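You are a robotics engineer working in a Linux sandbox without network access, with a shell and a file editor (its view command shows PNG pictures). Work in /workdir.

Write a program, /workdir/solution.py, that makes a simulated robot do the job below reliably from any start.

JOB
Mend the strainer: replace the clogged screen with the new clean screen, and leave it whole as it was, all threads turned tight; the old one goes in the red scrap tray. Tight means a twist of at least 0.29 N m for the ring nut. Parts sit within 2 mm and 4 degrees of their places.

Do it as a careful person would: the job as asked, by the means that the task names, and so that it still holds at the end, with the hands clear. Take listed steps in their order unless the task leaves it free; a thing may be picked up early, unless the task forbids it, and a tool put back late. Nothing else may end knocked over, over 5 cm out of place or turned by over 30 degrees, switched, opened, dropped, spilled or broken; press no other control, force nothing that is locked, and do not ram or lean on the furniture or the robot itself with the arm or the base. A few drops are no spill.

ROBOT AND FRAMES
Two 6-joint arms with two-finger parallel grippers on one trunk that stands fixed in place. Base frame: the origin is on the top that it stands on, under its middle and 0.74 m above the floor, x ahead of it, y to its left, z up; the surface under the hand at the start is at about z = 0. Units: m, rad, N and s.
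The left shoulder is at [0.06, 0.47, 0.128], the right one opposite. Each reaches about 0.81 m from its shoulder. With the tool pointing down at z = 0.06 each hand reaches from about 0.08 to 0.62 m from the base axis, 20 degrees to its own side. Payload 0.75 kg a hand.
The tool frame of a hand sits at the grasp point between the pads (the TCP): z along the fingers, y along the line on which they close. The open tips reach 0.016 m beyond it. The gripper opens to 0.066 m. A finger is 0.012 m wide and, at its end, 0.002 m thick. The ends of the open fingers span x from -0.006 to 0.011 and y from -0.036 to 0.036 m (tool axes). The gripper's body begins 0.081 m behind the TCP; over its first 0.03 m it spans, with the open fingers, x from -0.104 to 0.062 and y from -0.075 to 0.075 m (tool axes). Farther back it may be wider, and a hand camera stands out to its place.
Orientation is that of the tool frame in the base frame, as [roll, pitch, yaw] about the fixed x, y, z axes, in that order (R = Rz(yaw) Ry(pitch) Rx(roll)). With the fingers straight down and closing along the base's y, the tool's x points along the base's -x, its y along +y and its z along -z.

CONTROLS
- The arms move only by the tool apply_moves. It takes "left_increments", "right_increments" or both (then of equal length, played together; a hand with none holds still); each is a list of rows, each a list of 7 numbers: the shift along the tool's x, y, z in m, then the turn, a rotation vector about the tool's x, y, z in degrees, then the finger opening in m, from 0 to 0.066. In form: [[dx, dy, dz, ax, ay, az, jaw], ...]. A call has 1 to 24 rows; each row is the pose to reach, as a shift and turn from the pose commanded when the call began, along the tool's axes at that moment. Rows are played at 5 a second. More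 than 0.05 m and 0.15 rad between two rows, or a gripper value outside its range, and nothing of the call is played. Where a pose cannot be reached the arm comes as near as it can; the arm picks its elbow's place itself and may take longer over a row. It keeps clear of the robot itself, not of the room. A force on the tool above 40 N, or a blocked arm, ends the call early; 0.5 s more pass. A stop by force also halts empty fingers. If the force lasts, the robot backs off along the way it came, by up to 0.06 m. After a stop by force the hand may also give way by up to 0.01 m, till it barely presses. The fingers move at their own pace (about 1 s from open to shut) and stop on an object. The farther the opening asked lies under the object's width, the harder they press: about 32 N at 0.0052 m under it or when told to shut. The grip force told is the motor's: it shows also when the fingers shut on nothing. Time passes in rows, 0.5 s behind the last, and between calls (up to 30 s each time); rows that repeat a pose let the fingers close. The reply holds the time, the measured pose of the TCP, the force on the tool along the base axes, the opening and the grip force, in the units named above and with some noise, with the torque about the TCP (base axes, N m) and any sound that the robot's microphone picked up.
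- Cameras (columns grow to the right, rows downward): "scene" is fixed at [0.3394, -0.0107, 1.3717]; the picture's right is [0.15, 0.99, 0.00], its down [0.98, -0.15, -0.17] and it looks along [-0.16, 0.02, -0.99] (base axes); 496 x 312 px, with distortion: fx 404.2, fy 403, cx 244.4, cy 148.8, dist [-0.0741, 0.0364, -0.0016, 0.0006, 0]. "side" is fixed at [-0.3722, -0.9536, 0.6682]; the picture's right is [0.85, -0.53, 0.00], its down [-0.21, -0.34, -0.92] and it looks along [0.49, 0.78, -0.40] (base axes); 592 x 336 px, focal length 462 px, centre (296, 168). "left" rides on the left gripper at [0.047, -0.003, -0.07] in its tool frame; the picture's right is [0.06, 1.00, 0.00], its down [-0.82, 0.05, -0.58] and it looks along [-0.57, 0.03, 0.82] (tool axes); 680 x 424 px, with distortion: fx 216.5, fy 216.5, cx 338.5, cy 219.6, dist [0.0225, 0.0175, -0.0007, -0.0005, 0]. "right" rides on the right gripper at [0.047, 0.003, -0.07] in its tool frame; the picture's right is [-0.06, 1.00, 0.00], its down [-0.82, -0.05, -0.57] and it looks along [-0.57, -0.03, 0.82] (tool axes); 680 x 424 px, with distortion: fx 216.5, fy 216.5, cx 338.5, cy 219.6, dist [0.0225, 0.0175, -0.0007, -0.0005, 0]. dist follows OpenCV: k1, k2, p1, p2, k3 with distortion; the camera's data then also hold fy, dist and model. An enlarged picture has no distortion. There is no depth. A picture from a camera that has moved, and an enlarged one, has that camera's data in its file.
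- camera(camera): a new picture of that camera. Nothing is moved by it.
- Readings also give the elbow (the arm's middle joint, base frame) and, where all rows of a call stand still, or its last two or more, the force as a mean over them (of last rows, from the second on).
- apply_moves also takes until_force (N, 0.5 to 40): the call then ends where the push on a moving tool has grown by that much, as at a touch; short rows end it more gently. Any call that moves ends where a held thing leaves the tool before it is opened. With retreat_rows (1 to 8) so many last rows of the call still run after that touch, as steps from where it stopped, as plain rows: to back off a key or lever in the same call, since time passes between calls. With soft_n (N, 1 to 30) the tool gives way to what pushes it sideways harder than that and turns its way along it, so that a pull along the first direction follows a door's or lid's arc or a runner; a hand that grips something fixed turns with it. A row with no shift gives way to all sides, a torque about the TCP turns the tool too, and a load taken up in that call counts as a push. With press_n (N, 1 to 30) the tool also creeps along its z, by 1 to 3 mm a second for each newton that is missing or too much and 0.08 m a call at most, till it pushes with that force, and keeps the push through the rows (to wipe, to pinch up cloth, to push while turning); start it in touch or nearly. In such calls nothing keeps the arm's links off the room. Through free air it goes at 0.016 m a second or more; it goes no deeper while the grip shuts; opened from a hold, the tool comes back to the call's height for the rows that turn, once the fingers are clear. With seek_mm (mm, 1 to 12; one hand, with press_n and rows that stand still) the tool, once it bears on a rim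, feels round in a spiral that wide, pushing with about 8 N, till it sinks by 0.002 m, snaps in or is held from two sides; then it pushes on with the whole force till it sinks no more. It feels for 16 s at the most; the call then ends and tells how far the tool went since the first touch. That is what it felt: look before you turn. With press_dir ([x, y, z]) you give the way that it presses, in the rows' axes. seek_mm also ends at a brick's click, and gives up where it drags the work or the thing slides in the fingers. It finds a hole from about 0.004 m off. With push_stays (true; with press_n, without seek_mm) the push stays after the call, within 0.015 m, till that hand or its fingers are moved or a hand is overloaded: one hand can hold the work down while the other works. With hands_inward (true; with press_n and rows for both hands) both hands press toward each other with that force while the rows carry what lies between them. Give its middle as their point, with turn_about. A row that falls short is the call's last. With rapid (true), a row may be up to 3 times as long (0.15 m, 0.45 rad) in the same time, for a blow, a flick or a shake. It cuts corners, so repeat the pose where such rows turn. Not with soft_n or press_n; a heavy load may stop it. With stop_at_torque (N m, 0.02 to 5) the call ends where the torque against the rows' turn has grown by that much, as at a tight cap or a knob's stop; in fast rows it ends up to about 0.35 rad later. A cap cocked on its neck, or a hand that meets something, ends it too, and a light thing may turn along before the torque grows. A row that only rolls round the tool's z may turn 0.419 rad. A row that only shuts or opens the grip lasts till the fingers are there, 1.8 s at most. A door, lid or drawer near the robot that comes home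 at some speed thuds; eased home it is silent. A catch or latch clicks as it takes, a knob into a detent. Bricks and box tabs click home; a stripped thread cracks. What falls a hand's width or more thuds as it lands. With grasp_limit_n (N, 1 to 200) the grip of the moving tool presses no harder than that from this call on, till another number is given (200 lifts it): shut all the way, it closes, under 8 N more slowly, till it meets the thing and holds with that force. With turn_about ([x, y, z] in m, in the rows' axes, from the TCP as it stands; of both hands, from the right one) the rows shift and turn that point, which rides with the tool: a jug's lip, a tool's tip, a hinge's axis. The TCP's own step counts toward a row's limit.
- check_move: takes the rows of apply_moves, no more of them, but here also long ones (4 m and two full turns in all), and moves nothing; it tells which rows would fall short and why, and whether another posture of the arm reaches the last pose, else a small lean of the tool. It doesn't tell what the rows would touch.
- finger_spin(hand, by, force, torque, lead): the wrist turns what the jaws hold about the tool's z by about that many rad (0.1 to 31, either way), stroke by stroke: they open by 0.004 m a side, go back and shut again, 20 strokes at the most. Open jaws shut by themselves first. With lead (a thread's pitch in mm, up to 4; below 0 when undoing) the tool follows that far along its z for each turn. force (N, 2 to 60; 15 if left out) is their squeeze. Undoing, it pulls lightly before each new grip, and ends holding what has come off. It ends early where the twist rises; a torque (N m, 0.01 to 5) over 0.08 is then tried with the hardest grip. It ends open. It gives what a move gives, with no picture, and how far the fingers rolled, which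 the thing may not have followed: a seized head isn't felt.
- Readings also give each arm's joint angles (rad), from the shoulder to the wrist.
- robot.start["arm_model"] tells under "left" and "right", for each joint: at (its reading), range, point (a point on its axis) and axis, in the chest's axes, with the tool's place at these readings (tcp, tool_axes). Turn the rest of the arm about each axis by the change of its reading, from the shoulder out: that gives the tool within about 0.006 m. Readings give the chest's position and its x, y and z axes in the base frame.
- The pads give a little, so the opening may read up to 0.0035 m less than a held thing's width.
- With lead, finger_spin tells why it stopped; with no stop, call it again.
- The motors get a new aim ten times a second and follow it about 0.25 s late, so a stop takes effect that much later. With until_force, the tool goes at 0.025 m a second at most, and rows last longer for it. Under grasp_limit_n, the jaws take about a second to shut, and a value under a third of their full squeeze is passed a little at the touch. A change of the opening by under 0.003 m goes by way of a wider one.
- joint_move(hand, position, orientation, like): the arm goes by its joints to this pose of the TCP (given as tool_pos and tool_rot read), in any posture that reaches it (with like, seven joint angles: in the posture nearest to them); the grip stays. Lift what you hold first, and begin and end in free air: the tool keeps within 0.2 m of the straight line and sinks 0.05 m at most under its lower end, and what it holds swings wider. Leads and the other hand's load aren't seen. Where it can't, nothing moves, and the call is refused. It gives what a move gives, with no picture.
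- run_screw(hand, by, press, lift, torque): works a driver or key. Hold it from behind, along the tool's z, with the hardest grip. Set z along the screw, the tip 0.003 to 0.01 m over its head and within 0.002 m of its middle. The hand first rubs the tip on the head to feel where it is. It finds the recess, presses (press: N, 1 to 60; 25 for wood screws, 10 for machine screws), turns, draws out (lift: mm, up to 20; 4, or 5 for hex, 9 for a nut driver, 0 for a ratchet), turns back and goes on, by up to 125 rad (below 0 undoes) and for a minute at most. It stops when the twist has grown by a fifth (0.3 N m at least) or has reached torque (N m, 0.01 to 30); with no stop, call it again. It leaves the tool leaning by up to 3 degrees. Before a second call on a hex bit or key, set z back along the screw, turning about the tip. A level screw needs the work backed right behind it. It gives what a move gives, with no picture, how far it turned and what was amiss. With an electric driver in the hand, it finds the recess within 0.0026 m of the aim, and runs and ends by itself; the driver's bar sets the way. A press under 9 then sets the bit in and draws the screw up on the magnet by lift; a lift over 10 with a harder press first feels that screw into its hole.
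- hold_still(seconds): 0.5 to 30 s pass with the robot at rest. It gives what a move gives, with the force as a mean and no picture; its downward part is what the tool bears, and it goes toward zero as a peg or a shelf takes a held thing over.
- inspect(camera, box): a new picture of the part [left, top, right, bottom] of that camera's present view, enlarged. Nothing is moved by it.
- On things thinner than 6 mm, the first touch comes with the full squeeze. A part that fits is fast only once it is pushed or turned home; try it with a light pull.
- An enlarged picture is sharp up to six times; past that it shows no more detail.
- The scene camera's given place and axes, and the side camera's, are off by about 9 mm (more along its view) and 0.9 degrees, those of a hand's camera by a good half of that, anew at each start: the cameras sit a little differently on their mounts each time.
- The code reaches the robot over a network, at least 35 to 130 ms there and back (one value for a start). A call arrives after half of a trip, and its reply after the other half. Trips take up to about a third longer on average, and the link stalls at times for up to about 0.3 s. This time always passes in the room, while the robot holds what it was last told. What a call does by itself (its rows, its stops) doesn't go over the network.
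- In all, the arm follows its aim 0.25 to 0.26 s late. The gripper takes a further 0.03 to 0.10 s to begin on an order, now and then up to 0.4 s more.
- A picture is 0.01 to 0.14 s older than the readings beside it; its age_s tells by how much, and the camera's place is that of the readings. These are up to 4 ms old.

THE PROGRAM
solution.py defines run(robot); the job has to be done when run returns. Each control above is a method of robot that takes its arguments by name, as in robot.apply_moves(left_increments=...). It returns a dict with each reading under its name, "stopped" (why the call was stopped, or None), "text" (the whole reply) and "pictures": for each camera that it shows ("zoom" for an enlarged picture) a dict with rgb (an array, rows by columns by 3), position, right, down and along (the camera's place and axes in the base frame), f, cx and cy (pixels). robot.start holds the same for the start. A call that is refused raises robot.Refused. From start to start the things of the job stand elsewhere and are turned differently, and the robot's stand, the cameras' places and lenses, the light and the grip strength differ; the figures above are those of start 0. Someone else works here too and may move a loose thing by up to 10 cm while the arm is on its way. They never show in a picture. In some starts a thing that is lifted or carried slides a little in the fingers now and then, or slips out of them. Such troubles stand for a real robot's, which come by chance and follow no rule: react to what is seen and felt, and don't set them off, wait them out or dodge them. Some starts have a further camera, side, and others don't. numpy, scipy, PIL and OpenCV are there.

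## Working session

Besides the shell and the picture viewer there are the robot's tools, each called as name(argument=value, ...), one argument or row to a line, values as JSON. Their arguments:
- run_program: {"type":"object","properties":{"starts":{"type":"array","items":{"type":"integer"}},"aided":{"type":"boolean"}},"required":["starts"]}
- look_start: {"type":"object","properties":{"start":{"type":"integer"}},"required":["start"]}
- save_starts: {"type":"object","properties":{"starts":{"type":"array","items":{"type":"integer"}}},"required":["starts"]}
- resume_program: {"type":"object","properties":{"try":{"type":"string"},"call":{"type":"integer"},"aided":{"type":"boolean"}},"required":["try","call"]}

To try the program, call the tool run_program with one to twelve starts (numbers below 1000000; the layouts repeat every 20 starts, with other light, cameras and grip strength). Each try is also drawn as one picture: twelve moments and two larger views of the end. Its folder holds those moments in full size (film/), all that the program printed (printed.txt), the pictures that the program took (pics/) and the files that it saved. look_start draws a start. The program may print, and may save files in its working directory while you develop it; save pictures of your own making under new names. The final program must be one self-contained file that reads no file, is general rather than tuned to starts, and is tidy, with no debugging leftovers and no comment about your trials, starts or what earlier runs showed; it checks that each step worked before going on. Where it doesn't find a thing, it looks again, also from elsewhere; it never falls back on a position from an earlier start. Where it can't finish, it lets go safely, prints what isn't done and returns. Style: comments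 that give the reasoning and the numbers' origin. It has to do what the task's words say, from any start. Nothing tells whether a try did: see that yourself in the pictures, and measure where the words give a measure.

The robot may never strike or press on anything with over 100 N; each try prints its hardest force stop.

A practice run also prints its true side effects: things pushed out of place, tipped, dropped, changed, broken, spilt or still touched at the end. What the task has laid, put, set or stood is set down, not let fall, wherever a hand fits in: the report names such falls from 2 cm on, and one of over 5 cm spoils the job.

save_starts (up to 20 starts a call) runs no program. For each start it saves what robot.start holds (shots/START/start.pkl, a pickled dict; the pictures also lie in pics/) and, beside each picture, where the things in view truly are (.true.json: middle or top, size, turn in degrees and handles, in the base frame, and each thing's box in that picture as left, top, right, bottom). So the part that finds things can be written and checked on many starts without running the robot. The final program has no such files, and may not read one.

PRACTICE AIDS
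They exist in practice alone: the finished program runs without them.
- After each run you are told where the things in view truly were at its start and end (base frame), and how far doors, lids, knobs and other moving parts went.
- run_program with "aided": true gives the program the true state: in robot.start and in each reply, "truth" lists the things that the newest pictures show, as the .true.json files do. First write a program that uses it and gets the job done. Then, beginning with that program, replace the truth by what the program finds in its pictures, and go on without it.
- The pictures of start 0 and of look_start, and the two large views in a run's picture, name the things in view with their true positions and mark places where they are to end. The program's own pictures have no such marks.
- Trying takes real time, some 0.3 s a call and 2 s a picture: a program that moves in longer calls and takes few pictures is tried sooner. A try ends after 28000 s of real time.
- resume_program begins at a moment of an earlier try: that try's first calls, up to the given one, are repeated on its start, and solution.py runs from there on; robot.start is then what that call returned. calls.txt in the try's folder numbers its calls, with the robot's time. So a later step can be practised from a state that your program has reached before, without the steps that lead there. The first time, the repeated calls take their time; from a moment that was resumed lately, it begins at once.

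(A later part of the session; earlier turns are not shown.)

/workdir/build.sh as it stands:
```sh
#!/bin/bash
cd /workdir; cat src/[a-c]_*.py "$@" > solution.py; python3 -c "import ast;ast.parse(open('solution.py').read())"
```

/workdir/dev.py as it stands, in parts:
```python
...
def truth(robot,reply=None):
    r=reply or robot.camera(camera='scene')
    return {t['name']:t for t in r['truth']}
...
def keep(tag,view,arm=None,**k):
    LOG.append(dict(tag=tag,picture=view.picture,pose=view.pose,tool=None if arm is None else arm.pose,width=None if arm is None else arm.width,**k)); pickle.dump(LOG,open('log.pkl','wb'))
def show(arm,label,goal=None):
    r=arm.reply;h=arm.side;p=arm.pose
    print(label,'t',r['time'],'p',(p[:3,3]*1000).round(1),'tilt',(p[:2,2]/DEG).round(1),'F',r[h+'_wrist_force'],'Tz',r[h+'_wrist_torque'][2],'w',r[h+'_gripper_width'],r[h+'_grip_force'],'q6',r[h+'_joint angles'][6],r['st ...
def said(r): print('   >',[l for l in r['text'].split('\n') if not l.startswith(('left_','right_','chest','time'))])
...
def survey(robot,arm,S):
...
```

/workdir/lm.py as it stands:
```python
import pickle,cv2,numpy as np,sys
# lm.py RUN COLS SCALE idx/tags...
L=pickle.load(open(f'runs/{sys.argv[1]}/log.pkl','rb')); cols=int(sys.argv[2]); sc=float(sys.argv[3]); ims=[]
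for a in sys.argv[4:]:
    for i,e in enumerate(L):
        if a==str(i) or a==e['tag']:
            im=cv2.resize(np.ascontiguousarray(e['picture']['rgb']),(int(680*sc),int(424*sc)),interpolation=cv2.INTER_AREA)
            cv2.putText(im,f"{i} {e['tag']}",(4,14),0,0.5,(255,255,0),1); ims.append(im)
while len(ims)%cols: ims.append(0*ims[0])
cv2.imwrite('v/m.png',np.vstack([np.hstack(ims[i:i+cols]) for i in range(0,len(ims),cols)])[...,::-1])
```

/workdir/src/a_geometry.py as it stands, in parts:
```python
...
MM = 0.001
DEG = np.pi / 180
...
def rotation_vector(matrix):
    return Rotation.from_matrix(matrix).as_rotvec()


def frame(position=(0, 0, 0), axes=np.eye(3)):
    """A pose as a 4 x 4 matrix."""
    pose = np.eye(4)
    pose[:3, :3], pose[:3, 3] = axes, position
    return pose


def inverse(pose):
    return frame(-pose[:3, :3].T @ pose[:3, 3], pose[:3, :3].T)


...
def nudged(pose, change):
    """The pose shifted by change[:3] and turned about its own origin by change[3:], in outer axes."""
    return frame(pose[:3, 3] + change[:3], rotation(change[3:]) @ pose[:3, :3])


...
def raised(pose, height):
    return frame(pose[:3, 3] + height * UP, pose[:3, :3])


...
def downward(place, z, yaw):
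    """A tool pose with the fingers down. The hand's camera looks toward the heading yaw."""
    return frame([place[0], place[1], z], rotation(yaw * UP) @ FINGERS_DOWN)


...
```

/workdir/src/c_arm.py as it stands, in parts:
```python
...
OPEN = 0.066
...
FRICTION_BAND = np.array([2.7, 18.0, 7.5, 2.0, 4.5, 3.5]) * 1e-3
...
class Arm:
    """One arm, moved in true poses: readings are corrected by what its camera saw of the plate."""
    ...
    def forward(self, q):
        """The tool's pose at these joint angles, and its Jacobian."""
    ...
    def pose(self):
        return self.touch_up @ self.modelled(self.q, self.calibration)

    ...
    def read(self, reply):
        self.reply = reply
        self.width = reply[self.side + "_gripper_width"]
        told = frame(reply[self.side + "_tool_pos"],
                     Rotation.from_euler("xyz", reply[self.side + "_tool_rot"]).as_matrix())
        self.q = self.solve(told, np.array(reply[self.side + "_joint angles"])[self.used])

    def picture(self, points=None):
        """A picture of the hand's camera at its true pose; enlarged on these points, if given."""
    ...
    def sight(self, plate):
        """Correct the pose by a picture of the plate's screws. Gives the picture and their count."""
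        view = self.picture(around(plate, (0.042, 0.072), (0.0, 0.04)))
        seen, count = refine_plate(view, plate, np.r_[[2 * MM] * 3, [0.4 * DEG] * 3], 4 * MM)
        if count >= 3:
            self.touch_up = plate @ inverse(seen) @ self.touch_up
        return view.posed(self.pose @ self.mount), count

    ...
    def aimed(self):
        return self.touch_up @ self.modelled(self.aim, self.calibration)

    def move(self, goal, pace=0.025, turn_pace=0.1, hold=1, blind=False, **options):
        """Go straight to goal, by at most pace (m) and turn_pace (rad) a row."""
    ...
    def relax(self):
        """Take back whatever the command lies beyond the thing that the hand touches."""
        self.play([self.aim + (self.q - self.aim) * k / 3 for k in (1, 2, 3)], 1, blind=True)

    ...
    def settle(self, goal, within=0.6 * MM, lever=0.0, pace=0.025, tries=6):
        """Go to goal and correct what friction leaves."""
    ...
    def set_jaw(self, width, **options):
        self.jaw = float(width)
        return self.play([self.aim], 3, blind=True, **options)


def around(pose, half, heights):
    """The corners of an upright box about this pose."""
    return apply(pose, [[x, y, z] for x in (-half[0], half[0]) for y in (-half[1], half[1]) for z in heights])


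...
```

View /workdir/v/m.png

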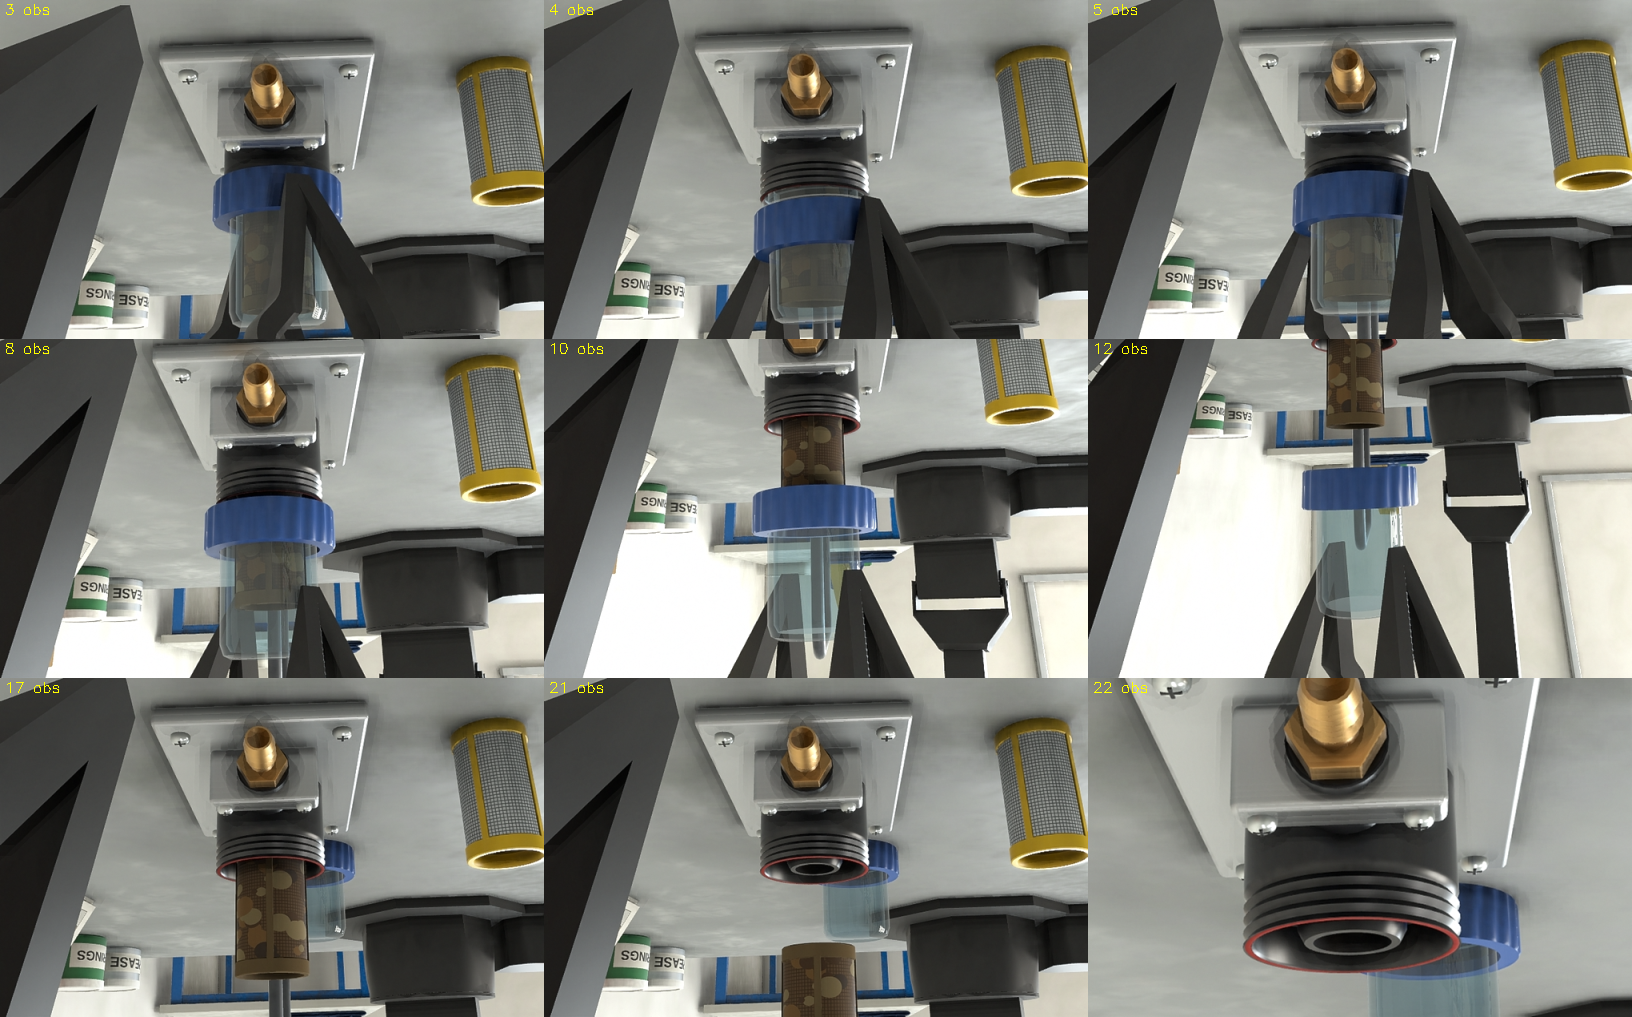

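```bash
cd /workdir && python3 lm.py 009_start2 3 0.8 2 prebowl 7 13 14 parked old "old held" head
```

```text
(no output)
```

View /workdir/v/m.png

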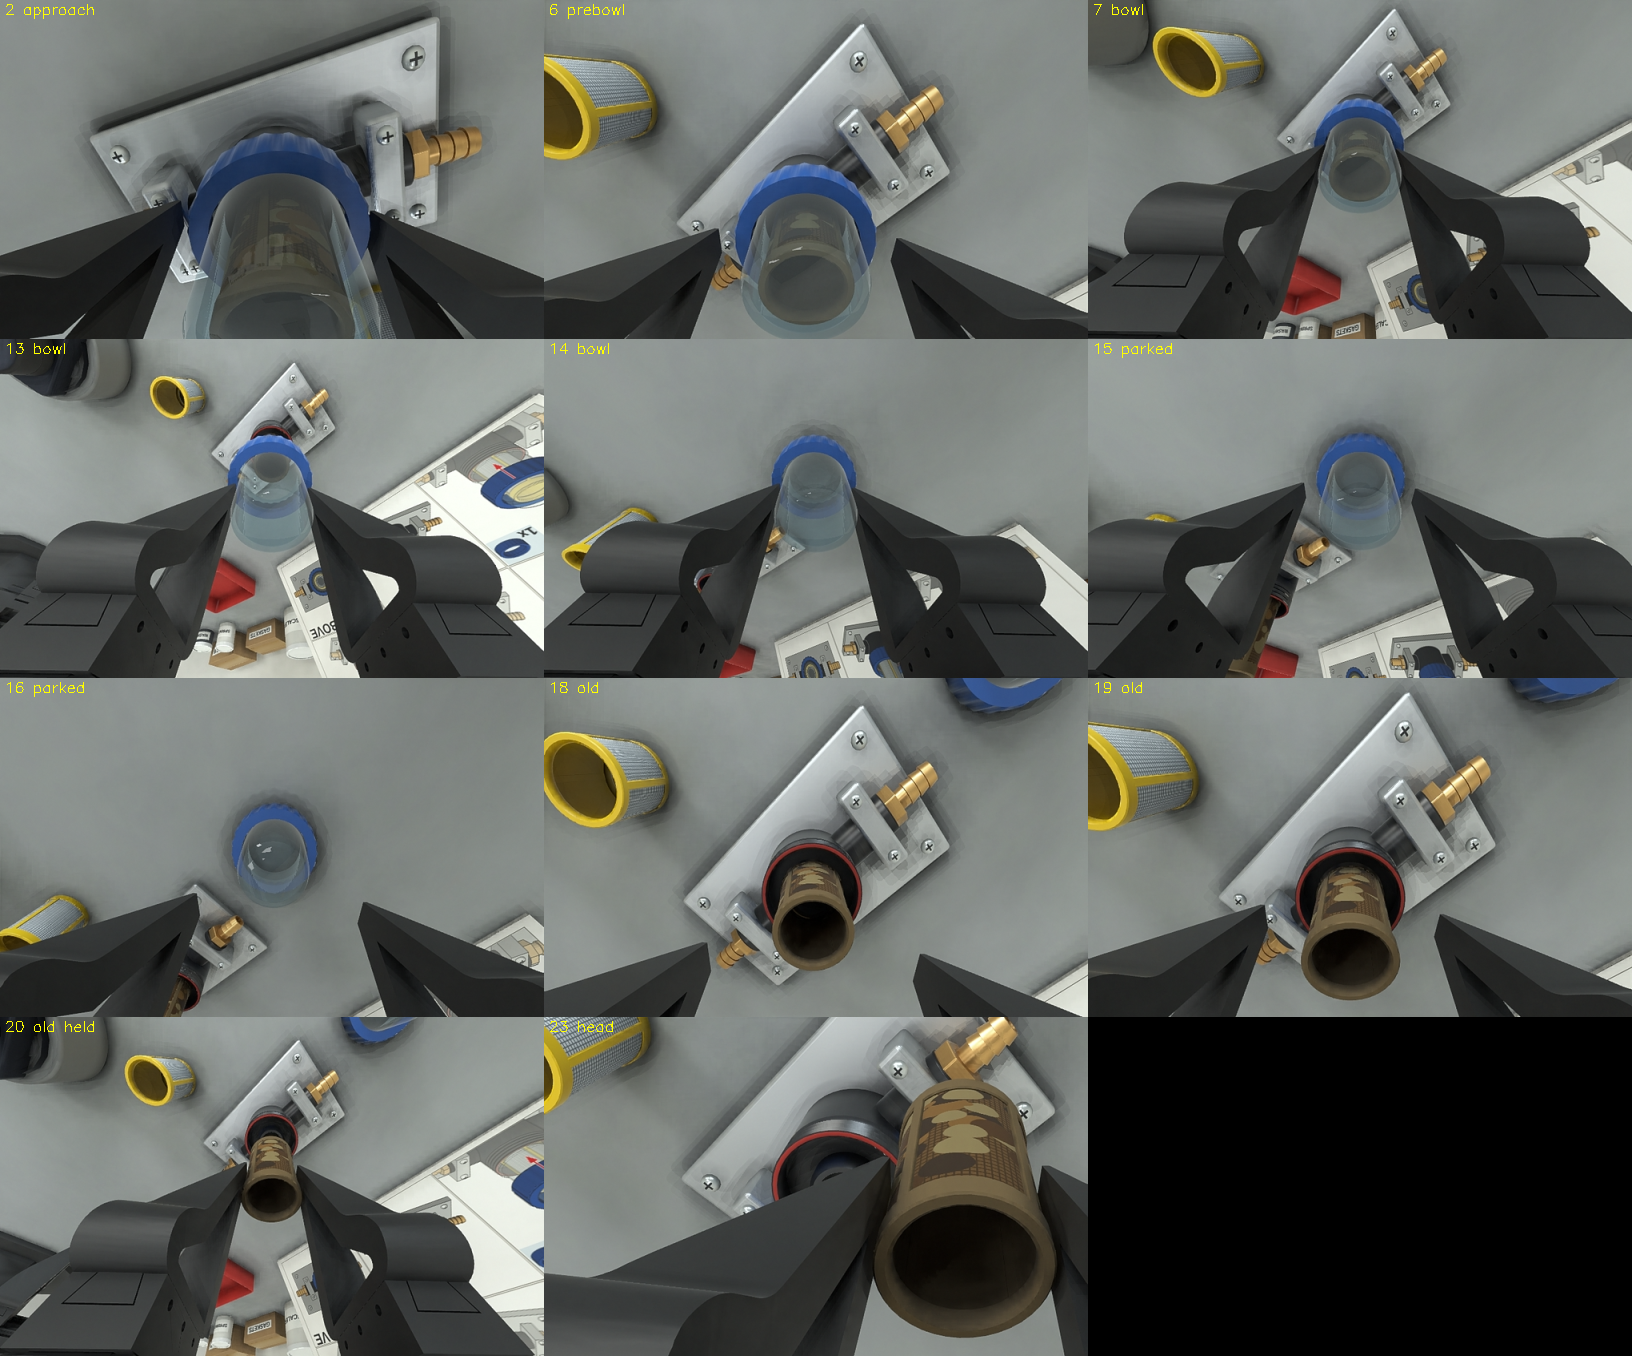

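```bash
cd /workdir
cat > e7.py <<'E'
def yaw_of(p): return np.arctan2(-p[1,0],-p[0,0])
def snap(robot,arm,tag,P=None,rad=0.06,**k):
    v=arm.picture(around(frame(P if P is not None else arm.pose[:3,3]),(rad,rad),(-rad,rad))); keep(tag,v,arm,**k)
def tl(robot,*names):
    T=truth(robot); print('    ',[(k,T[k]['centre'],T[k]['yaw'],T[k]['tilt']) for k in names if k in T])
def run(robot):
    arm=Arm(robot,'left'); S0=np.array(truth(robot,robot.start)['ring nut']['centre'])*[1,1,0]
    plate=survey(robot,arm,S0); S=plate[:3,3]; Y0=-200*DEG;Y1=-45*DEG; YG=-90*DEG
    arm.move(downward(S,0.16,-110*DEG))
    for z in(0.13,0.08,0.054):
        g=downward(S,z,Y0); arm.settle(g,pace=0.01,tries=2); v,n=arm.sight(plate)
    for k in range(8):
        z=0.054+0.0013*k
        arm.settle(downward(S,z,Y0),tries=2); arm.set_jaw(0.0); 
        arm.move(downward(S,arm.aimed[2,3]+0.0013,Y1),blind=True); arm.relax(); arm.set_jaw(OPEN)
    tl(robot,'ring nut')
    arm.settle(downward(S,0.085,YG),tries=2); v,n=arm.sight(plate); arm.settle(downward(S,0.085,YG),tries=3); arm.set_jaw(0.0); show(arm,'bowl')
    arm.move(downward(S,0.165,YG),pace=0.006)
    P=S[:2]+[-0.02,0.14]
    arm.move(downward(P,0.165,YG)); arm.settle(downward(P,0.055,YG),tries=2); arm.move(downward(P,0.041,YG),pace=0.002,blind=True); show(arm,'parked'); PP=arm.pose[:3,3]
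    arm.relax(); arm.set_jaw(OPEN); arm.move(downward(P,0.14,YG)); arm.move(downward(S,0.14,YG))
    arm.settle(downward(S,0.085,YG),tries=2); v,n=arm.sight(plate); arm.settle(downward(S,0.085,YG),tries=3); arm.set_jaw(0.0); show(arm,'screen'); z0=arm.pose[2,3]
    for d in((0,0),(2,0),(-2,0),(0,2),(3.5,0),(0,-3.5),(5,0),(0,5),(0,0)):
        g=S[:2]+np.array(d)*MM
        arm.move(downward(S,0.105,YG),pace=0.004); arm.sight(plate); arm.settle(downward(g,0.099,YG),tries=3); 
        if d==(0,0): snap(robot,arm,'screen over',plate=plate)
        arm.move(downward(g,z0-0.003,YG),pace=0.002,blind=True); show(arm,'in %s'%(d,)); tl(robot,'clogged screen'); arm.relax()
    arm.set_jaw(OPEN); tl(robot,'clogged screen'); arm.move(downward(S,0.14,YG)); arm.move(downward(PP,0.14,YG)); arm.settle(downward(PP,0.043,YG),tries=3); arm.set_jaw(0.0); show(arm,'bowl again')
    arm.move(downward(PP,0.165,YG)); arm.move(downward(S,0.165,YG)); arm.sight(plate); arm.settle(downward(S,0.155,YG),tries=3); snap(robot,arm,'bowl over',plate=plate)
    for d in((0,0),(2,0),(-2,0),(0,2),(0,-2),(0,0)):
        g=S[:2]+np.array(d)*MM
        arm.move(downward(S,0.108,YG),pace=0.005); arm.sight(plate); arm.settle(downward(g,0.1,YG),tries=3); 
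        arm.move(downward(g,0.082,YG),pace=0.002,blind=True); show(arm,'on %s'%(d,)); tl(robot,'strainer bowl','ring nut'); arm.relax()
    arm.set_jaw(OPEN); tl(robot,'strainer bowl','ring nut'); snap(robot,arm,'bowl on',plate=plate)
    for k in range(11):
        z=max(0.054,0.063-0.0013*k)
        arm.settle(downward(S,z+0.002,Y1),tries=2); arm.move(downward(S,z,Y1),blind=True); arm.set_jaw(0.0)
        if k<5: arm.move(downward(S,arm.aimed[2,3]-0.002,Y0),blind=True); show(arm,'turned')
        else:
            r=arm.move(downward(S,arm.aimed[2,3]-0.002,Y0),blind=True,turn_pace=0.03,stop_at_torque=0.25); show(arm,'slow %.1f'%(yaw_of(arm.pose)/DEG))
            if r['stopped']: said(r); break
        tl(robot,'ring nut'); arm.relax(); arm.set_jaw(OPEN)
    tl(robot,'ring nut')
    for i in range(12):
        arm.move(nudged(arm.aimed,np.r_[0,0,0,0,0,-0.012]),blind=True,hold=3); show(arm,'step %.1f'%(yaw_of(arm.pose)/DEG))
        if arm.reply['left_wrist_torque'][2]>0.5: break
    tl(robot,'ring nut','strainer bowl');arm.relax(); show(arm,'relaxed %.1f'%(yaw_of(arm.pose)/DEG))
    for i in range(8):
        arm.move(nudged(arm.aimed,np.r_[0,0,0,0,0,0.012]),blind=True,hold=3); show(arm,'undo %.1f'%(yaw_of(arm.pose)/DEG))
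    tl(robot,'ring nut'); arm.set_jaw(OPEN); arm.move(raised(arm.pose,0.1))
E
./build.sh dev.py e7.py
```

```text
(no output)
```

run_program(
  starts=[2],
  aided=true,
)

```text
start 2: the program ran to its end; ended at 762 s after 385 calls; force stops 0; side effects: none; picture: runs/010_start2/film.png
truly, at the start (base frame, m): clean screen middle [0.103, 0.044, 0.028], turned -46.0 degrees; strainer bowl middle [0.2, 0.08, 0.071], turned -90.0 degrees; ring nut middle [0.2, 0.08, 0.046], turned -90.0 degrees; clogged screen middle [0.2, 0.08, 0.066], turned -90.0 degrees; red scrap tray top [0.35, -0.21, 0.004], turned -93.0 degrees; leaflet middle [0.476, 0.137, 0.133], turned -86.0 degrees; scrap tray middle [0.35, -0.21, 0.018], turned -93.0 degrees; descaler tub middle [0.585, -0.165, 0.048], turned -99.0 degrees; spring tub middle [0.51, -0.37, 0.03], turned -106.0 degrees; sealant bottle middle [0.445, 0.44, 0.051], turned -77.0 degrees; gaskets carton middle [0.605, -0.29, 0.025], turned -93.0 degrees; oil bottle middle [0.57, 0.395, 0.061], turned -79.0 degrees; washer tub middle [0.495, -0.46, 0.022], turned -109.0 degrees
truly, at the end (base frame, m): clean screen middle [0.103, 0.044, 0.028], turned -46.0 degrees; strainer bowl middle [0.21, 0.082, 0.073], turned -176.0 degrees; ring nut middle [0.209, 0.066, 0.077], turned 174.0 degrees; clogged screen middle [0.069, 0.215, 0.016], turned 162.0 degrees; red scrap tray top [0.35, -0.21, 0.004], turned -93.0 degrees; scrap tray middle [0.35, -0.21, 0.018], turned -93.0 degrees; leaflet middle [0.476, 0.137, 0.133], turned -86.0 degrees; descaler tub middle [0.585, -0.165, 0.048], turned -99.0 degrees; spring tub middle [0.51, -0.37, 0.03], turned -106.0 degrees; gaskets carton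 middle [0.605, -0.29, 0.025], turned -93.0 degrees; washer tub middle [0.495, -0.46, 0.022], turned -109.0 degrees; sealant bottle middle [0.445, 0.44, 0.051], turned -77.0 degrees
77], 176.0, 97)]
step 160.0 t 729.5 p [199.7  79.3  52.3] tilt [ 0.1 -0. ] F [0.5, -1.3, -6.0] Tz 0.0 w 0.066 0.1 q6 -2.276  
step 158.9 t 730.9 p [199.1  79.1  52.3] tilt [-0.  -0.1] F [3.3, -9.5, -1.7] Tz 0.0 w 0.066 0.0 q6 -2.293  
step 158.4 t 732.4 p [199.3  79.1  52.4] tilt [ 0.1 -0.2] F [2.9, -10.3, -1.4] Tz -0.05 w 0.066 0.1 q6 -2.302  
step 157.6 t 733.8 p [199.2  79.3  52.7] tilt [ 0.1 -0.1] F [-0.5, -0.3, -5.1] Tz 0.02 w 0.066 0.1 q6 -2.316  
step 157.2 t 735.2 p [199.3  79.6  53. ] tilt [0.1 0.1] F [-0.4, -1.0, -4.5] Tz 0.03 w 0.066 0.1 q6 -2.325  
step 156.1 t 736.7 p [199.2  78.6  53.2] tilt [ 0.1 -0.3] F [3.2, -10.4, -1.3] Tz 0.0 w 0.066 0.0 q6 -2.342  
step 155.7 t 738.1 p [199.3  78.6  53.4] tilt [ 0.1 -0.3] F [-0.6, -2.7, -3.1] Tz 0.03 w 0.066 0.1 q6 -2.351  
step 155.0 t 739.5 p [199.4  78.6  53.6] tilt [ 0.  -0.4] F [1.5, -5.0, -2.8] Tz 0.07 w 0.066 0.1 q6 -2.363  
step 154.1 t 741.0 p [199.4  78.5  53.8] tilt [ 0.1 -0.3] F [2.5, -5.6, -2.2] Tz 0.02 w 0.066 0.2 q6 -2.381  
step 153.7 t 742.4 p [199.4  78.5  54. ] tilt [ 0.  -0.3] F [0.8, -5.0, -3.4] Tz 0.01 w 0.066 0.0 q6 -2.386  
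step 152.9 t 743.8 p [199.4  78.5  54.1] tilt [ 0.  -0.4] F [2.3, -7.4, -0.7] Tz 0.04 w 0.066 0.0 q6 -2.402  
step 152.2 t 745.3 p [199.4  78.6  54.2] tilt [ 0.1 -0.4] F [2.4, -7.1, -1.0] Tz 0.05 w 0.066 0.0 q6 -2.412  
     [('ring nut', [0.208, 0.066, 0.077], 175.0, 97), ('strainer bowl', [0.209, 0.08, 0.074], -174.0, 100)]
relaxed 152.2 t 746.8 p [198.9  78.7  54.3] tilt [-0.  -0.3] F [4.9, -14.7, -2.3] Tz -0.02 w 0.066 0.0 q6 -2.412  
undo 153.3 t 748.3 p [198.9  79.8  54. ] tilt [ 0.1 -0.5] F [6.6, -15.7, -1.2] Tz 0.01 w 0.066 0.1 q6 -2.393  
undo 153.4 t 749.7 p [198.5  79.7  54.2] tilt [ 0.  -0.6] F [2.6, -6.0, -4.6] Tz -0.08 w 0.066 0.1 q6 -2.391  
undo 154.2 t 751.1 p [198.   79.8  54.1] tilt [-0.1 -0.6] F [3.2, -11.2, -3.1] Tz -0.07 w 0.066 0.1 q6 -2.381  
undo 155.0 t 752.6 p [197.9  80.5  54.4] tilt [-0.1 -0.5] F [1.2, -1.5, -5.6] Tz -0.04 w 0.066 0.0 q6 -2.365  
undo 156.1 t 754.0 p [198.4  80.1  54.6] tilt [ 0.  -0.6] F [3.3, -8.4, -3.1] Tz 0.06 w 0.066 0.1 q6 -2.346  
undo 156.2 t 755.4 p [198.1  80.   54.8] tilt [-0.1 -0.7] F [2.6, -7.2, -2.0] Tz -0.07 w 0.066 0.0 q6 -2.344  
undo 156.9 t 756.9 p [198.   80.   55.3] tilt [-0.1 -0.6] F [-0.1, 0.0, -4.7] Tz -0.01 w 0.066 0.0 q6 -2.33  
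undo 157.8 t 758.3 p [198.7  79.4  55.5] tilt [-0.1 -0.8] F [1.3, -3.3, -3.6] Tz 0.0 w 0.066 0.1 q6 -2.316  
     [('ring nut', [0.207, 0.066, 0.077], 175.0, 97)]
```

```bash
cd /workdir; sed -e "s/tilt/T/" runs/010_start2/printed.txt | cut -c1-150 | head -52
```

```text
mount True [  9.845   -2.2169 -12.7446  -6.8178  -2.6427  -0.5142]
plate [0.1992 0.0765 0.    ] [-1.  0.] [-0.0001  0.2747  0.1677  1.5063 -0.5318  1.0387] [ 0.      0.     -0.0029]
     [('ring nut', [0.2, 0.08, 0.055], 61.0, 0)]
bowl t 199.1 p [199.9  76.   84.6] T [ 0.2 -0.1] F [-3.9, 13.1, 0.2] Tz -0.02 w 0.0425 28.2 q6 -0.358  
parked t 210.2 p [179.1 216.2  43.9] T [ 0.  -0.1] F [0.2, 0.1, 21.5] Tz 0.1 w 0.0424 28.4 q6 -0.45  
screen t 225.0 p [200.1  78.4  86.3] T [-0.2  0.1] F [3.7, -11.6, 0.0] Tz -0.08 w 0.0309 29.2 q6 -0.37  
in (0, 0) t 230.8 p [199.7  76.5  86.5] T [0.2 0. ] F [2.0, -4.7, 17.0] Tz 0.05 w 0.0309 28.9 q6 -0.353  
     [('clogged screen', [0.2, 0.079, 0.066], -90.0, 2)]
in (2, 0) t 240.0 p [200.4  76.9  86.3] T [ 0.1 -0.2] F [1.5, -4.6, 16.7] Tz 0.02 w 0.0309 29.1 q6 -0.358  
     [('clogged screen', [0.2, 0.079, 0.066], -90.0, 2)]
in (-2, 0) t 247.2 p [198.8  74.9  86.3] T [ 0.4 -0.7] F [3.8, -6.9, 14.7] Tz -0.02 w 0.0309 28.9 q6 -0.351  
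     [('clogged screen', [0.199, 0.078, 0.067], -90.0, 5)]
in (0, 2) t 256.4 p [199.6  75.7  86.1] T [ 0.1 -0.6] F [0.2, -5.5, 11.6] Tz 0.02 w 0.0309 28.7 q6 -0.354  
     [('clogged screen', [0.199, 0.078, 0.067], -89.0, 4)]
in (3.5, 0) t 265.8 p [199.9  73.8  87. ] T [-0.  -0.8] F [0.9, -4.0, 10.9] Tz 0.07 w 0.0309 29.1 q6 -0.365  
     [('clogged screen', [0.2, 0.077, 0.068], -90.0, 7)]
in (0, -3.5) t 274.0 p [199.6  72.9  86.9] T [ 0.1 -0.1] F [1.2, -3.4, 14.3] Tz 0.03 w 0.0309 28.9 q6 -0.353  
     [('clogged screen', [0.199, 0.076, 0.068], -90.0, 8)]
in (5, 0) t 282.1 p [204.5  73.6  94.9] T [ 0.3 -0.8] F [3.5, -7.7, 18.2] Tz -0.02 w 0.0309 29.6 q6 -0.368  
     [('clogged screen', [0.204, 0.077, 0.076], -91.0, 9)]
in (0, 5) t 289.9 p [198.   77.6  94.3] T [ 0.3 -1.2] F [1.6, -7.0, 23.2] Tz 0.03 w 0.0309 29.6 q6 -0.351  
     [('clogged screen', [0.198, 0.083, 0.078], -90.0, 14)]
in (0, 0) t 298.6 p [201.1  73.4  94. ] T [ 0.1 -1.1] F [2.4, -7.6, 21.9] Tz 0.0 w 0.0309 28.7 q6 -0.365  
     [('clogged screen', [0.201, 0.079, 0.078], -91.0, 19)]
     [('clogged screen', [0.202, 0.09, 0.076], -91.0, 2)]
bowl again t 311.0 p [179.  215.8  43. ] T [-0.1  0.1] F [1.1, -0.1, 7.4] Tz 0.02 w 0.0422 28.7 q6 -0.452  
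on (0, 0) t 327.4 p [199.   71.8  92.3] T [ 0.5 -1.9] F [3.0, -8.5, 23.4] Tz 0.04 w 0.0419 28.0 q6 -0.354  
     [('strainer bowl', [0.199, 0.076, 0.082], -60.0, 69), ('ring nut', [0.199, 0.092, 0.077], 39.0, 69)]
on (2, 0) t 336.8 p [202.9  72.   90.6] T [ 0.7 -1.2] F [2.2, -6.8, 15.3] Tz 0.08 w 0.0421 28.7 q6 -0.354  
     [('strainer bowl', [0.203, 0.077, 0.081], -44.0, 79), ('ring nut', [0.203, 0.096, 0.078], 5.0, 88)]
on (-2, 0) t 346.0 p [197.   74.1  87.9] T [ 0.4 -0.8] F [3.7, -9.6, 14.9] Tz 0.04 w 0.0418 28.6 q6 -0.346  
     [('strainer bowl', [0.197, 0.079, 0.079], -29.0, 84), ('ring nut', [0.197, 0.098, 0.078], 6.0, 86)]
on (0, 2) t 355.4 p [199.4  75.2  86.9] T [ 0.5 -0.3] F [1.7, -6.8, 13.9] Tz 0.03 w 0.0421 28.8 q6 -0.351  
     [('strainer bowl', [0.199, 0.081, 0.077], -19.0, 86), ('ring nut', [0.199, 0.099, 0.077], 6.0, 86)]
on (0, -2) t 364.6 p [198.1  72.9  86.2] T [-0.1 -0.2] F [2.6, -7.9, 14.8] Tz 0.05 w 0.0419 28.6 q6 -0.351  
     [('strainer bowl', [0.198, 0.078, 0.077], -14.0, 87), ('ring nut', [0.198, 0.097, 0.077], 3.0, 88)]
on (0, 0) t 374.0 p [198.9  75.9  85.7] T [ 0.  -0.4] F [0.8, -5.8, 15.8] Tz 0.07 w 0.0418 28.4 q6 -0.356  
     [('strainer bowl', [0.199, 0.082, 0.077], -10.0, 88), ('ring nut', [0.198, 0.1, 0.077], 3.0, 88)]
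     [('strainer bowl', [0.199, 0.079, 0.073], 40.0, 99), ('ring nut', [0.199, 0.093, 0.076], -24.0, 107)]
turned t 391.5 p [201.1  76.7  60.4] T [0.3 0.1] F [1.4, 1.2, 5.9] Tz 0.03 w 0.0543 28.9 q6 -2.264  
     [('ring nut', [0.206, 0.078, 0.076], -165.0, 119)]
turned t 413.5 p [200.   75.8  59.9] T [ 0.3 -0.2] F [3.5, -9.2, 7.9] Tz 0.03 w 0.0644 29.6 q6 -2.267  
     [('ring nut', [0.207, 0.073, 0.075], 165.0, 114)]
turned t 435.9 p [199.5  75.2  59. ] T [ 0.3 -0.1] F [2.3, -2.6, 4.7] Tz 0.0 w 0.0628 29.4 q6 -2.267  
     [('ring nut', [0.206, 0.072, 0.076], 162.0, 114)]
turned t 457.3 p [196.4  74.1  57.4] T [-0.  -0.3] F [-1.6, 1.1, 6.3] Tz 0.03 w 0.0603 28.8 q6 -2.265  
     [('ring nut', [0.203, 0.066, 0.076], 170.0, 103)]
turned t 478.7 p [201.5  75.4  55.8] T [ 0.2 -0.3] F [-1.2, 1.9, 5.3] Tz 0.13 w 0.063 29.0 q6 -2.258  
     [('ring nut', [0.188, 0.075, 0.076], 123.0, 105)]
slow 160.3 t 517.6 p [200.6  78.5  55.5] T [0.1 0.2] F [-3.0, 8.8, 7.2] Tz 0.11 w 0.063 28.7 q6 -2.271  
     [('ring nut', [0.195, 0.088, 0.074], 14.0, 114)]
slow 160.4 t 556.9 p [203.4  79.6  53.1] T [0.3 0.4] F [-4.5, 12.5, 2.0] Tz 0.03 w 0.0598 28.6 q6 -2.271  
```

```bash
cd /workdir
cat > e8.py <<'E'
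def run(robot):
    arm=Arm(robot,'left'); arm.move(downward([0.2,0.1],0.28,-20*DEG)); arm.move(downward([0.18,0.15],0.13,-160*DEG))
    c=arm.q.copy(); rec=[]
    def go(cn,hold=2,tag=''):
        nonlocal c
        sh=inverse(arm.forward(c)[0])@arm.forward(cn)[0]
        row=[*sh[:3,3].tolist(),*(rotation_vector(sh[:3,:3])/DEG).tolist(),0.066]
        r=robot.apply_moves(left_increments=[row]*(1+hold)); c=cn; log(r,tag)
    def log(r,tag):
        arm.read(r); W=np.r_[r['left_wrist_force'],r['left_wrist_torque']]
        rec.append((tag,r['time'],c.copy(),arm.q.copy(),arm.forward(arm.q)[1].T@W,W))
    c0=c.copy()
    for k in list(range(0,5))+list(range(5,-5,-1))+list(range(-5,5))+[4,3,2]:
        go(c0+FRICTION_BAND*0.5*k,tag='sweep')
    for i in range(3): log(robot.hold_still(seconds=3),'mid')
    go(c0+FRICTION_BAND*4,tag='edge')
    for i in range(3): log(robot.hold_still(seconds=3),'edge')
    pickle.dump(rec,open('rec.pkl','wb'))
E
./build.sh dev.py e8.py
```

```text
(no output)
```

run_program(
  starts=[2,4,16],
  aided=true,
)

```text
start 2: the program ran to its end; ended at 66 s after 38 calls; force stops 0; side effects: none; picture: runs/011_start2/film.png
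truly, at the start (base frame, m): clean screen middle [0.103, 0.044, 0.028], turned -46.0 degrees; strainer bowl middle [0.2, 0.08, 0.071], turned -90.0 degrees; ring nut middle [0.2, 0.08, 0.046], turned -90.0 degrees; clogged screen middle [0.2, 0.08, 0.066], turned -90.0 degrees; red scrap tray top [0.35, -0.21, 0.004], turned -93.0 degrees; leaflet middle [0.476, 0.137, 0.133], turned -86.0 degrees; scrap tray middle [0.35, -0.21, 0.018], turned -93.0 degrees; descaler tub middle [0.585, -0.165, 0.048], turned -99.0 degrees; spring tub middle [0.51, -0.37, 0.03], turned -106.0 degrees; sealant bottle middle [0.445, 0.44, 0.051], turned -77.0 degrees; gaskets carton middle [0.605, -0.29, 0.025], turned -93.0 degrees; oil bottle middle [0.57, 0.395, 0.061], turned -79.0 degrees; washer tub middle [0.495, -0.46, 0.022], turned -109.0 degrees
truly, at the end (base frame, m): clean screen middle [0.103, 0.044, 0.028], turned -46.0 degrees; strainer bowl middle [0.2, 0.08, 0.071], turned -90.0 degrees; ring nut middle [0.2, 0.08, 0.046], turned -90.0 degrees; clogged screen middle [0.2, 0.08, 0.066], turned -90.0 degrees; red scrap tray top [0.35, -0.21, 0.004], turned -93.0 degrees; scrap tray middle [0.35, -0.21, 0.018], turned -93.0 degrees; leaflet middle [0.476, 0.137, 0.133], turned -86.0 degrees; descaler tub middle [0.585, -0.165, 0.048], turned -99.0 degrees; spring tub middle [0.51, -0.37, 0.03], turned -106.0 degrees; gaskets carton middle [0.605, -0.29, 0.025], turned -93.0 degrees; sealant bottle middle [0.445, 0.44, 0.051], turned -77.0 degrees; washer tub middle [0.495, -0.46, 0.022], turned -109.0 degrees

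start 4: the program ran to its end; ended at 64 s after 38 calls; force stops 0; side effects: none; picture: runs/011_start4/film.png
truly, at the start (base frame, m): clean screen middle [0.155, -0.116, 0.028], turned 64.0 degrees; strainer bowl middle [0.2, 0.08, 0.071], turned -90.0 degrees; ring nut middle [0.2, 0.08, 0.046], turned -90.0 degrees; clogged screen middle [0.2, 0.08, 0.066], turned -90.0 degrees; red scrap tray top [0.35, -0.21, 0.004], turned -93.0 degrees; leaflet middle [0.483, 0.119, 0.133], turned -88.0 degrees; scrap tray middle [0.35, -0.21, 0.018], turned -93.0 degrees; descaler tub middle [0.585, -0.165, 0.048], turned -99.0 degrees; spring tub middle [0.51, -0.37, 0.03], turned -106.0 degrees; gaskets carton middle [0.605, -0.29, 0.025], turned -93.0 degrees; washer tub middle [0.495, -0.46, 0.022], turned -109.0 degrees; sealant bottle middle [0.445, 0.44, 0.051], turned -77.0 degrees; oil bottle middle [0.57, 0.395, 0.061], turned -79.0 degrees; hose tails carton middle [0.6, -0.44, 0.03], turned -86.0 degrees
truly, at the end (base frame, m): clean screen middle [0.155, -0.116, 0.028], turned 64.0 degrees; strainer bowl middle [0.2, 0.08, 0.071], turned -90.0 degrees; ring nut middle [0.2, 0.08, 0.046], turned -90.0 degrees; clogged screen middle [0.2, 0.08, 0.066], turned -90.0 degrees; red scrap tray top [0.35, -0.21, 0.004], turned -93.0 degrees; scrap tray middle [0.35, -0.21, 0.018], turned -93.0 degrees; leaflet middle [0.483, 0.119, 0.133], turned -88.0 degrees; descaler tub middle [0.585, -0.165, 0.048], turned -99.0 degrees; spring tub middle [0.51, -0.37, 0.03], turned -106.0 degrees; gaskets carton middle [0.605, -0.29, 0.025], turned -93.0 degrees; sealant bottle middle [0.445, 0.44, 0.051], turned -77.0 degrees; washer tub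 middle [0.495, -0.46, 0.022], turned -109.0 degrees; hose tails carton middle [0.6, -0.44, 0.03], turned -86.0 degrees

start 16: the program ran to its end; ended at 63 s after 38 calls; force stops 0; side effects: none; picture: runs/011_start16/film.png
truly, at the start (base frame, m): clean screen middle [0.185, -0.058, 0.028], turned 97.0 degrees; strainer bowl middle [0.2, 0.08, 0.071], turned -90.0 degrees; ring nut middle [0.2, 0.08, 0.046], turned -90.0 degrees; clogged screen middle [0.2, 0.08, 0.066], turned -90.0 degrees; red scrap tray top [0.35, -0.21, 0.004], turned -93.0 degrees; scrap tray middle [0.35, -0.21, 0.018], turned -93.0 degrees; leaflet middle [0.504, 0.128, 0.133], turned -100.0 degrees; descaler tub middle [0.585, -0.165, 0.048], turned -99.0 degrees; spring tub middle [0.51, -0.37, 0.03], turned -106.0 degrees; gaskets carton middle [0.605, -0.29, 0.025], turned -93.0 degrees; washer tub middle [0.495, -0.46, 0.022], turned -109.0 degrees; sealant bottle middle [0.445, 0.44, 0.051], turned -77.0 degrees
truly, at the end (base frame, m): clean screen middle [0.185, -0.058, 0.028], turned 97.0 degrees; strainer bowl middle [0.2, 0.08, 0.071], turned -90.0 degrees; ring nut middle [0.2, 0.08, 0.046], turned -90.0 degrees; clogged screen middle [0.2, 0.08, 0.066], turned -90.0 degrees; red scrap tray top [0.35, -0.21, 0.004], turned -93.0 degrees; scrap tray middle [0.35, -0.21, 0.018], turned -93.0 degrees; descaler tub middle [0.585, -0.165, 0.048], turned -99.0 degrees; leaflet middle [0.504, 0.128, 0.133], turned -100.0 degrees; spring tub middle [0.51, -0.37, 0.03], turned -106.0 degrees; gaskets carton middle [0.605, -0.29, 0.025], turned -93.0 degrees; sealant bottle middle [0.445, 0.44, 0.051], turned -77.0 degrees; washer tub middle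 [0.495, -0.46, 0.022], turned -109.0 degrees
```

```bash
cd /workdir && python3 - <<'E'
import pickle,numpy as np,glob
np.set_printoptions(precision=2,suppress=True,linewidth=220)
for f in sorted(glob.glob('runs/011*/rec.pkl')):
    rec=pickle.load(open(f,'rb')); c0=rec[0][2]; q0=rec[0][3]
    if f.endswith('start2/rec.pkl'):
        for tag,t,c,q,tau,W in rec: print(tag,t,((c-c0)*1000).round(1),((q-q0)*1000).round(1),tau)
    D=np.array([c-q for _,_,c,q,_,_ in rec]);T=np.array([r[4] for r in rec])
    out=[]
    for j in range(6):
        A=np.c_[D[:,j],np.ones(len(D))]; x=np.linalg.lstsq(A,T[:,j],rcond=None)[0]; out.append([x[0],(T[:,j]-A@x).std(),T[:,j].min(),T[:,j].max(),np.ptp(D[:,j])*500])
    print(f);print(np.array(out).T)
E
```

```text
runs/011_start16/rec.pkl
[[ -75.09 -138.68 -247.03  -36.25  -43.15   -6.33]
 [   0.25    0.42    1.09    0.15    0.49    0.03]
 [  -0.52   -1.92   -3.58   -0.37   -1.88   -0.08]
 [   0.61    3.09    2.38    0.28    1.09    0.09]
 [   3.67   18.11    8.52    2.99    5.29    5.81]]
sweep 10.0 [0. 0. 0. 0. 0. 0.] [0. 0. 0. 0. 0. 0.] [ 0.03 -1.42 -1.55  0.1   0.07  0.01]
sweep 11.2 [1.3 9.  3.7 1.  2.3 1.7] [ 0.2 10.7  3.8 -0.1 -0.5  0.2] [ 0.27 -1.33 -0.67  0.09  0.16 -0.02]
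sweep 12.4 [ 2.7 18.   7.5  2.   4.5  3.5] [-0.  20.3  5.4 -0.3 -0.7  0. ] [-0.05 -1.72 -1.44 -0.14 -0.11 -0.05]
sweep 13.7 [ 4.1 27.  11.2  3.   6.8  5.2] [ 0.1 28.1 11.8 -0.5 -0.9 -0.8] [-0.2  -1.65 -1.66 -0.24 -0.07 -0.04]
sweep 14.9 [ 5.4 36.  15.   4.   9.   7. ] [ 1.9 38.3 13.1 -0.4 -0.5  1.9] [-0.66 -1.9  -1.81 -0.51 -0.17 -0.08]
sweep 16.2 [ 6.8 45.  18.8  5.  11.2  8.8] [ 2.5 48.6 18.  -0.5  1.4  2.5] [-0.27 -1.58 -1.31 -0.27 -0.29 -0.04]
sweep 17.4 [ 5.4 36.  15.   4.   9.   7. ] [ 2.6 50.1 17.8  0.5  4.1  2.2] [-0.02 -0.23 -0.79 -0.08 -0.08 -0.01]
sweep 18.6 [ 4.1 27.  11.2  3.   6.8  5.2] [ 2.5 49.4 18.2  0.5  2.4  2.2] [ 0.11  1.66  2.61  0.1   0.92 -0.  ]
sweep 19.8 [ 2.7 18.   7.5  2.   4.5  3.5] [ 0.6 49.6 16.7  1.3  1.7 -2.1] [-0.09  1.98  1.05  0.08 -0.1   0.03]
sweep 21.1 [1.3 9.  3.7 1.  2.3 1.7] [-3.4 41.3 14.4  1.   0.4 -7.9] [ 0.35  1.9   0.48  0.09 -0.52  0.03]
sweep 22.3 [0. 0. 0. 0. 0. 0.] [-4.3 35.1  8.3 -0.9  0.6 -8. ] [-0.09  2.44  2.05  0.02  0.16 -0.03]
sweep 23.5 [-1.3 -9.  -3.7 -1.  -2.3 -1.7] [-4.  23.8  6.4 -0.6 -6.2 -9.9] [-0.08  2.1   0.48 -0.04 -0.51  0.01]
sweep 24.8 [ -2.7 -18.   -7.5  -2.   -4.5  -3.5] [ -4.7  15.1   5.5  -2.5  -6.6 -10.8] [-0.19  2.73  1.58  0.04 -0.17  0.02]
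sweep 26.0 [ -4.1 -27.  -11.2  -3.   -6.8  -5.2] [ -4.8   4.7   1.7  -3.2  -9.5 -12.7] [ 0.17  2.28  1.    0.06 -0.29  0.01]
sweep 27.2 [ -5.4 -36.  -15.   -4.   -9.   -7. ] [ -5.9  -4.7  -4.2  -6.  -11.4  -8.9] [-0.01  1.59  0.11  0.14 -0.5   0.05]
sweep 28.5 [ -6.8 -45.  -18.8  -5.  -11.2  -8.8] [ -8.  -14.7  -9.4  -6.5 -14.2 -14. ] [-0.07  1.69 -0.28  0.04 -0.79  0.  ]
sweep 29.7 [ -5.4 -36.  -15.   -4.   -9.   -7. ] [ -8.3 -15.   -9.8  -5.4 -15.5 -15.6] [-0.2   0.23 -1.93 -0.11 -1.08 -0.02]
sweep 30.9 [ -4.1 -27.  -11.2  -3.   -6.8  -5.2] [ -7.8 -15.1  -8.7  -3.5 -12.5 -10.7] [ 0.04 -0.45 -1.22 -0.14 -0.92 -0.07]
sweep 32.1 [ -2.7 -18.   -7.5  -2.   -4.5  -3.5] [ -5.5 -14.1  -7.5  -3.6 -11.7  -9.4] [-0.11 -1.64 -2.21  0.   -0.67 -0.02]
sweep 33.4 [-1.3 -9.  -3.7 -1.  -2.3 -1.7] [ -6.2  -7.6  -2.5  -1.7 -12.2 -11.6] [-0.05 -1.9  -2.   -0.04 -0.43 -0.  ]
sweep 34.6 [0. 0. 0. 0. 0. 0.] [ -6.2  -2.1   2.8   0.2 -11.9 -12.3] [-0.26 -1.82 -1.87 -0.23 -0.34 -0.03]
sweep 35.9 [1.3 9.  3.7 1.  2.3 1.7] [-3.6  9.4  6.3 -0.1 -8.7 -3.5] [-0.02 -1.72 -1.24 -0.11 -0.04 -0.06]
sweep 37.1 [ 2.7 18.   7.5  2.   4.5  3.5] [-2.2 19.7  7.1 -0.4 -5.8 -4.2] [-0.49 -1.55 -1.85 -0.32 -0.53 -0.04]
sweep 38.3 [ 4.1 27.  11.2  3.   6.8  5.2] [-0.8 28.7 10.6 -0.5 -2.4 -2.6] [-0.3  -1.34 -0.87 -0.29 -0.16 -0.06]
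sweep 39.5 [ 5.4 36.  15.   4.   9.   7. ] [ 2.9 40.2 14.3 -0.6  3.4  1. ] [-0.25 -1.    0.25 -0.3   0.41 -0.05]
sweep 40.8 [ 5.4 36.  15.   4.   9.   7. ] [ 3.1 40.1 15.2 -0.7  2.7 -0.8] [-0.39 -0.7   0.49 -0.38  0.45 -0.05]
sweep 42.0 [ 4.1 27.  11.2  3.   6.8  5.2] [ 3.1 40.7 15.2 -0.5  2.1  1.2] [-0.06  0.32  0.65 -0.14  0.46 -0.05]
sweep 43.2 [ 2.7 18.   7.5  2.   4.5  3.5] [ 3.1 40.8 13.6 -0.5  3.6  1.1] [-0.03  1.52  2.58  0.02  1.07  0.02]
mid 46.9 [ 2.7 18.   7.5  2.   4.5  3.5] [ 2.2 40.5 11.7 -0.6  1.9  0.3] [0.01 1.09 1.89 0.06 0.82 0.01]
mid 50.5 [ 2.7 18.   7.5  2.   4.5  3.5] [ 2.3 40.   9.  -0.5  4.   0.4] [-0.05  0.8   0.9   0.03  0.25  0.02]
mid 54.1 [ 2.7 18.   7.5  2.   4.5  3.5] [ 2.2 39.6  8.  -0.5  3.4  0.3] [ 0.12  0.48  0.44  0.06  0.15 -0.02]
edge 55.4 [10.8 72.  30.   8.  18.  14. ] [ 5.9 78.4 21.4  3.6 15.2 11.2] [-0.34 -1.83 -2.19 -0.36 -0.77 -0.1 ]
edge 59.0 [10.8 72.  30.   8.  18.  14. ] [ 7.2 79.3 23.5  3.5 16.1 10.5] [-0.33 -1.26 -0.78 -0.39 -0.07 -0.1 ]
edge 62.6 [10.8 72.  30.   8.  18.  14. ] [ 7.4 80.  25.   5.6 15.9  9.8] [-0.18 -1.03 -0.37 -0.29  0.14 -0.09]
edge 66.2 [10.8 72.  30.   8.  18.  14. ] [ 7.6 80.2 26.4  5.7 15.4 10. ] [-0.31 -1.08 -0.15 -0.33  0.37 -0.09]
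runs/011_start2/rec.pkl
[[ -49.95 -122.23 -149.68  -72.74  -44.16    0.5 ]
 [   0.18    0.34    1.14    0.14    0.47    0.04]
 [  -0.66   -1.9    -2.21   -0.51   -1.08   -0.1 ]
 [   0.35    2.73    2.61    0.14    1.07    0.05]
 [   3.29   18.57   10.79    2.96    6.27    6.13]]
runs/011_start4/rec.pkl
[[ -57.55 -135.13 -220.23    3.1   -51.26   -5.72]
 [   0.24    0.39    1.05    0.15    0.35    0.02]
 [  -0.43   -2.39   -2.84   -0.33   -1.01   -0.09]
 [   0.57    3.21    2.8     0.22    0.45    0.06]
 [   3.29   19.32    9.31    3.9     5.08    7.71]]
```

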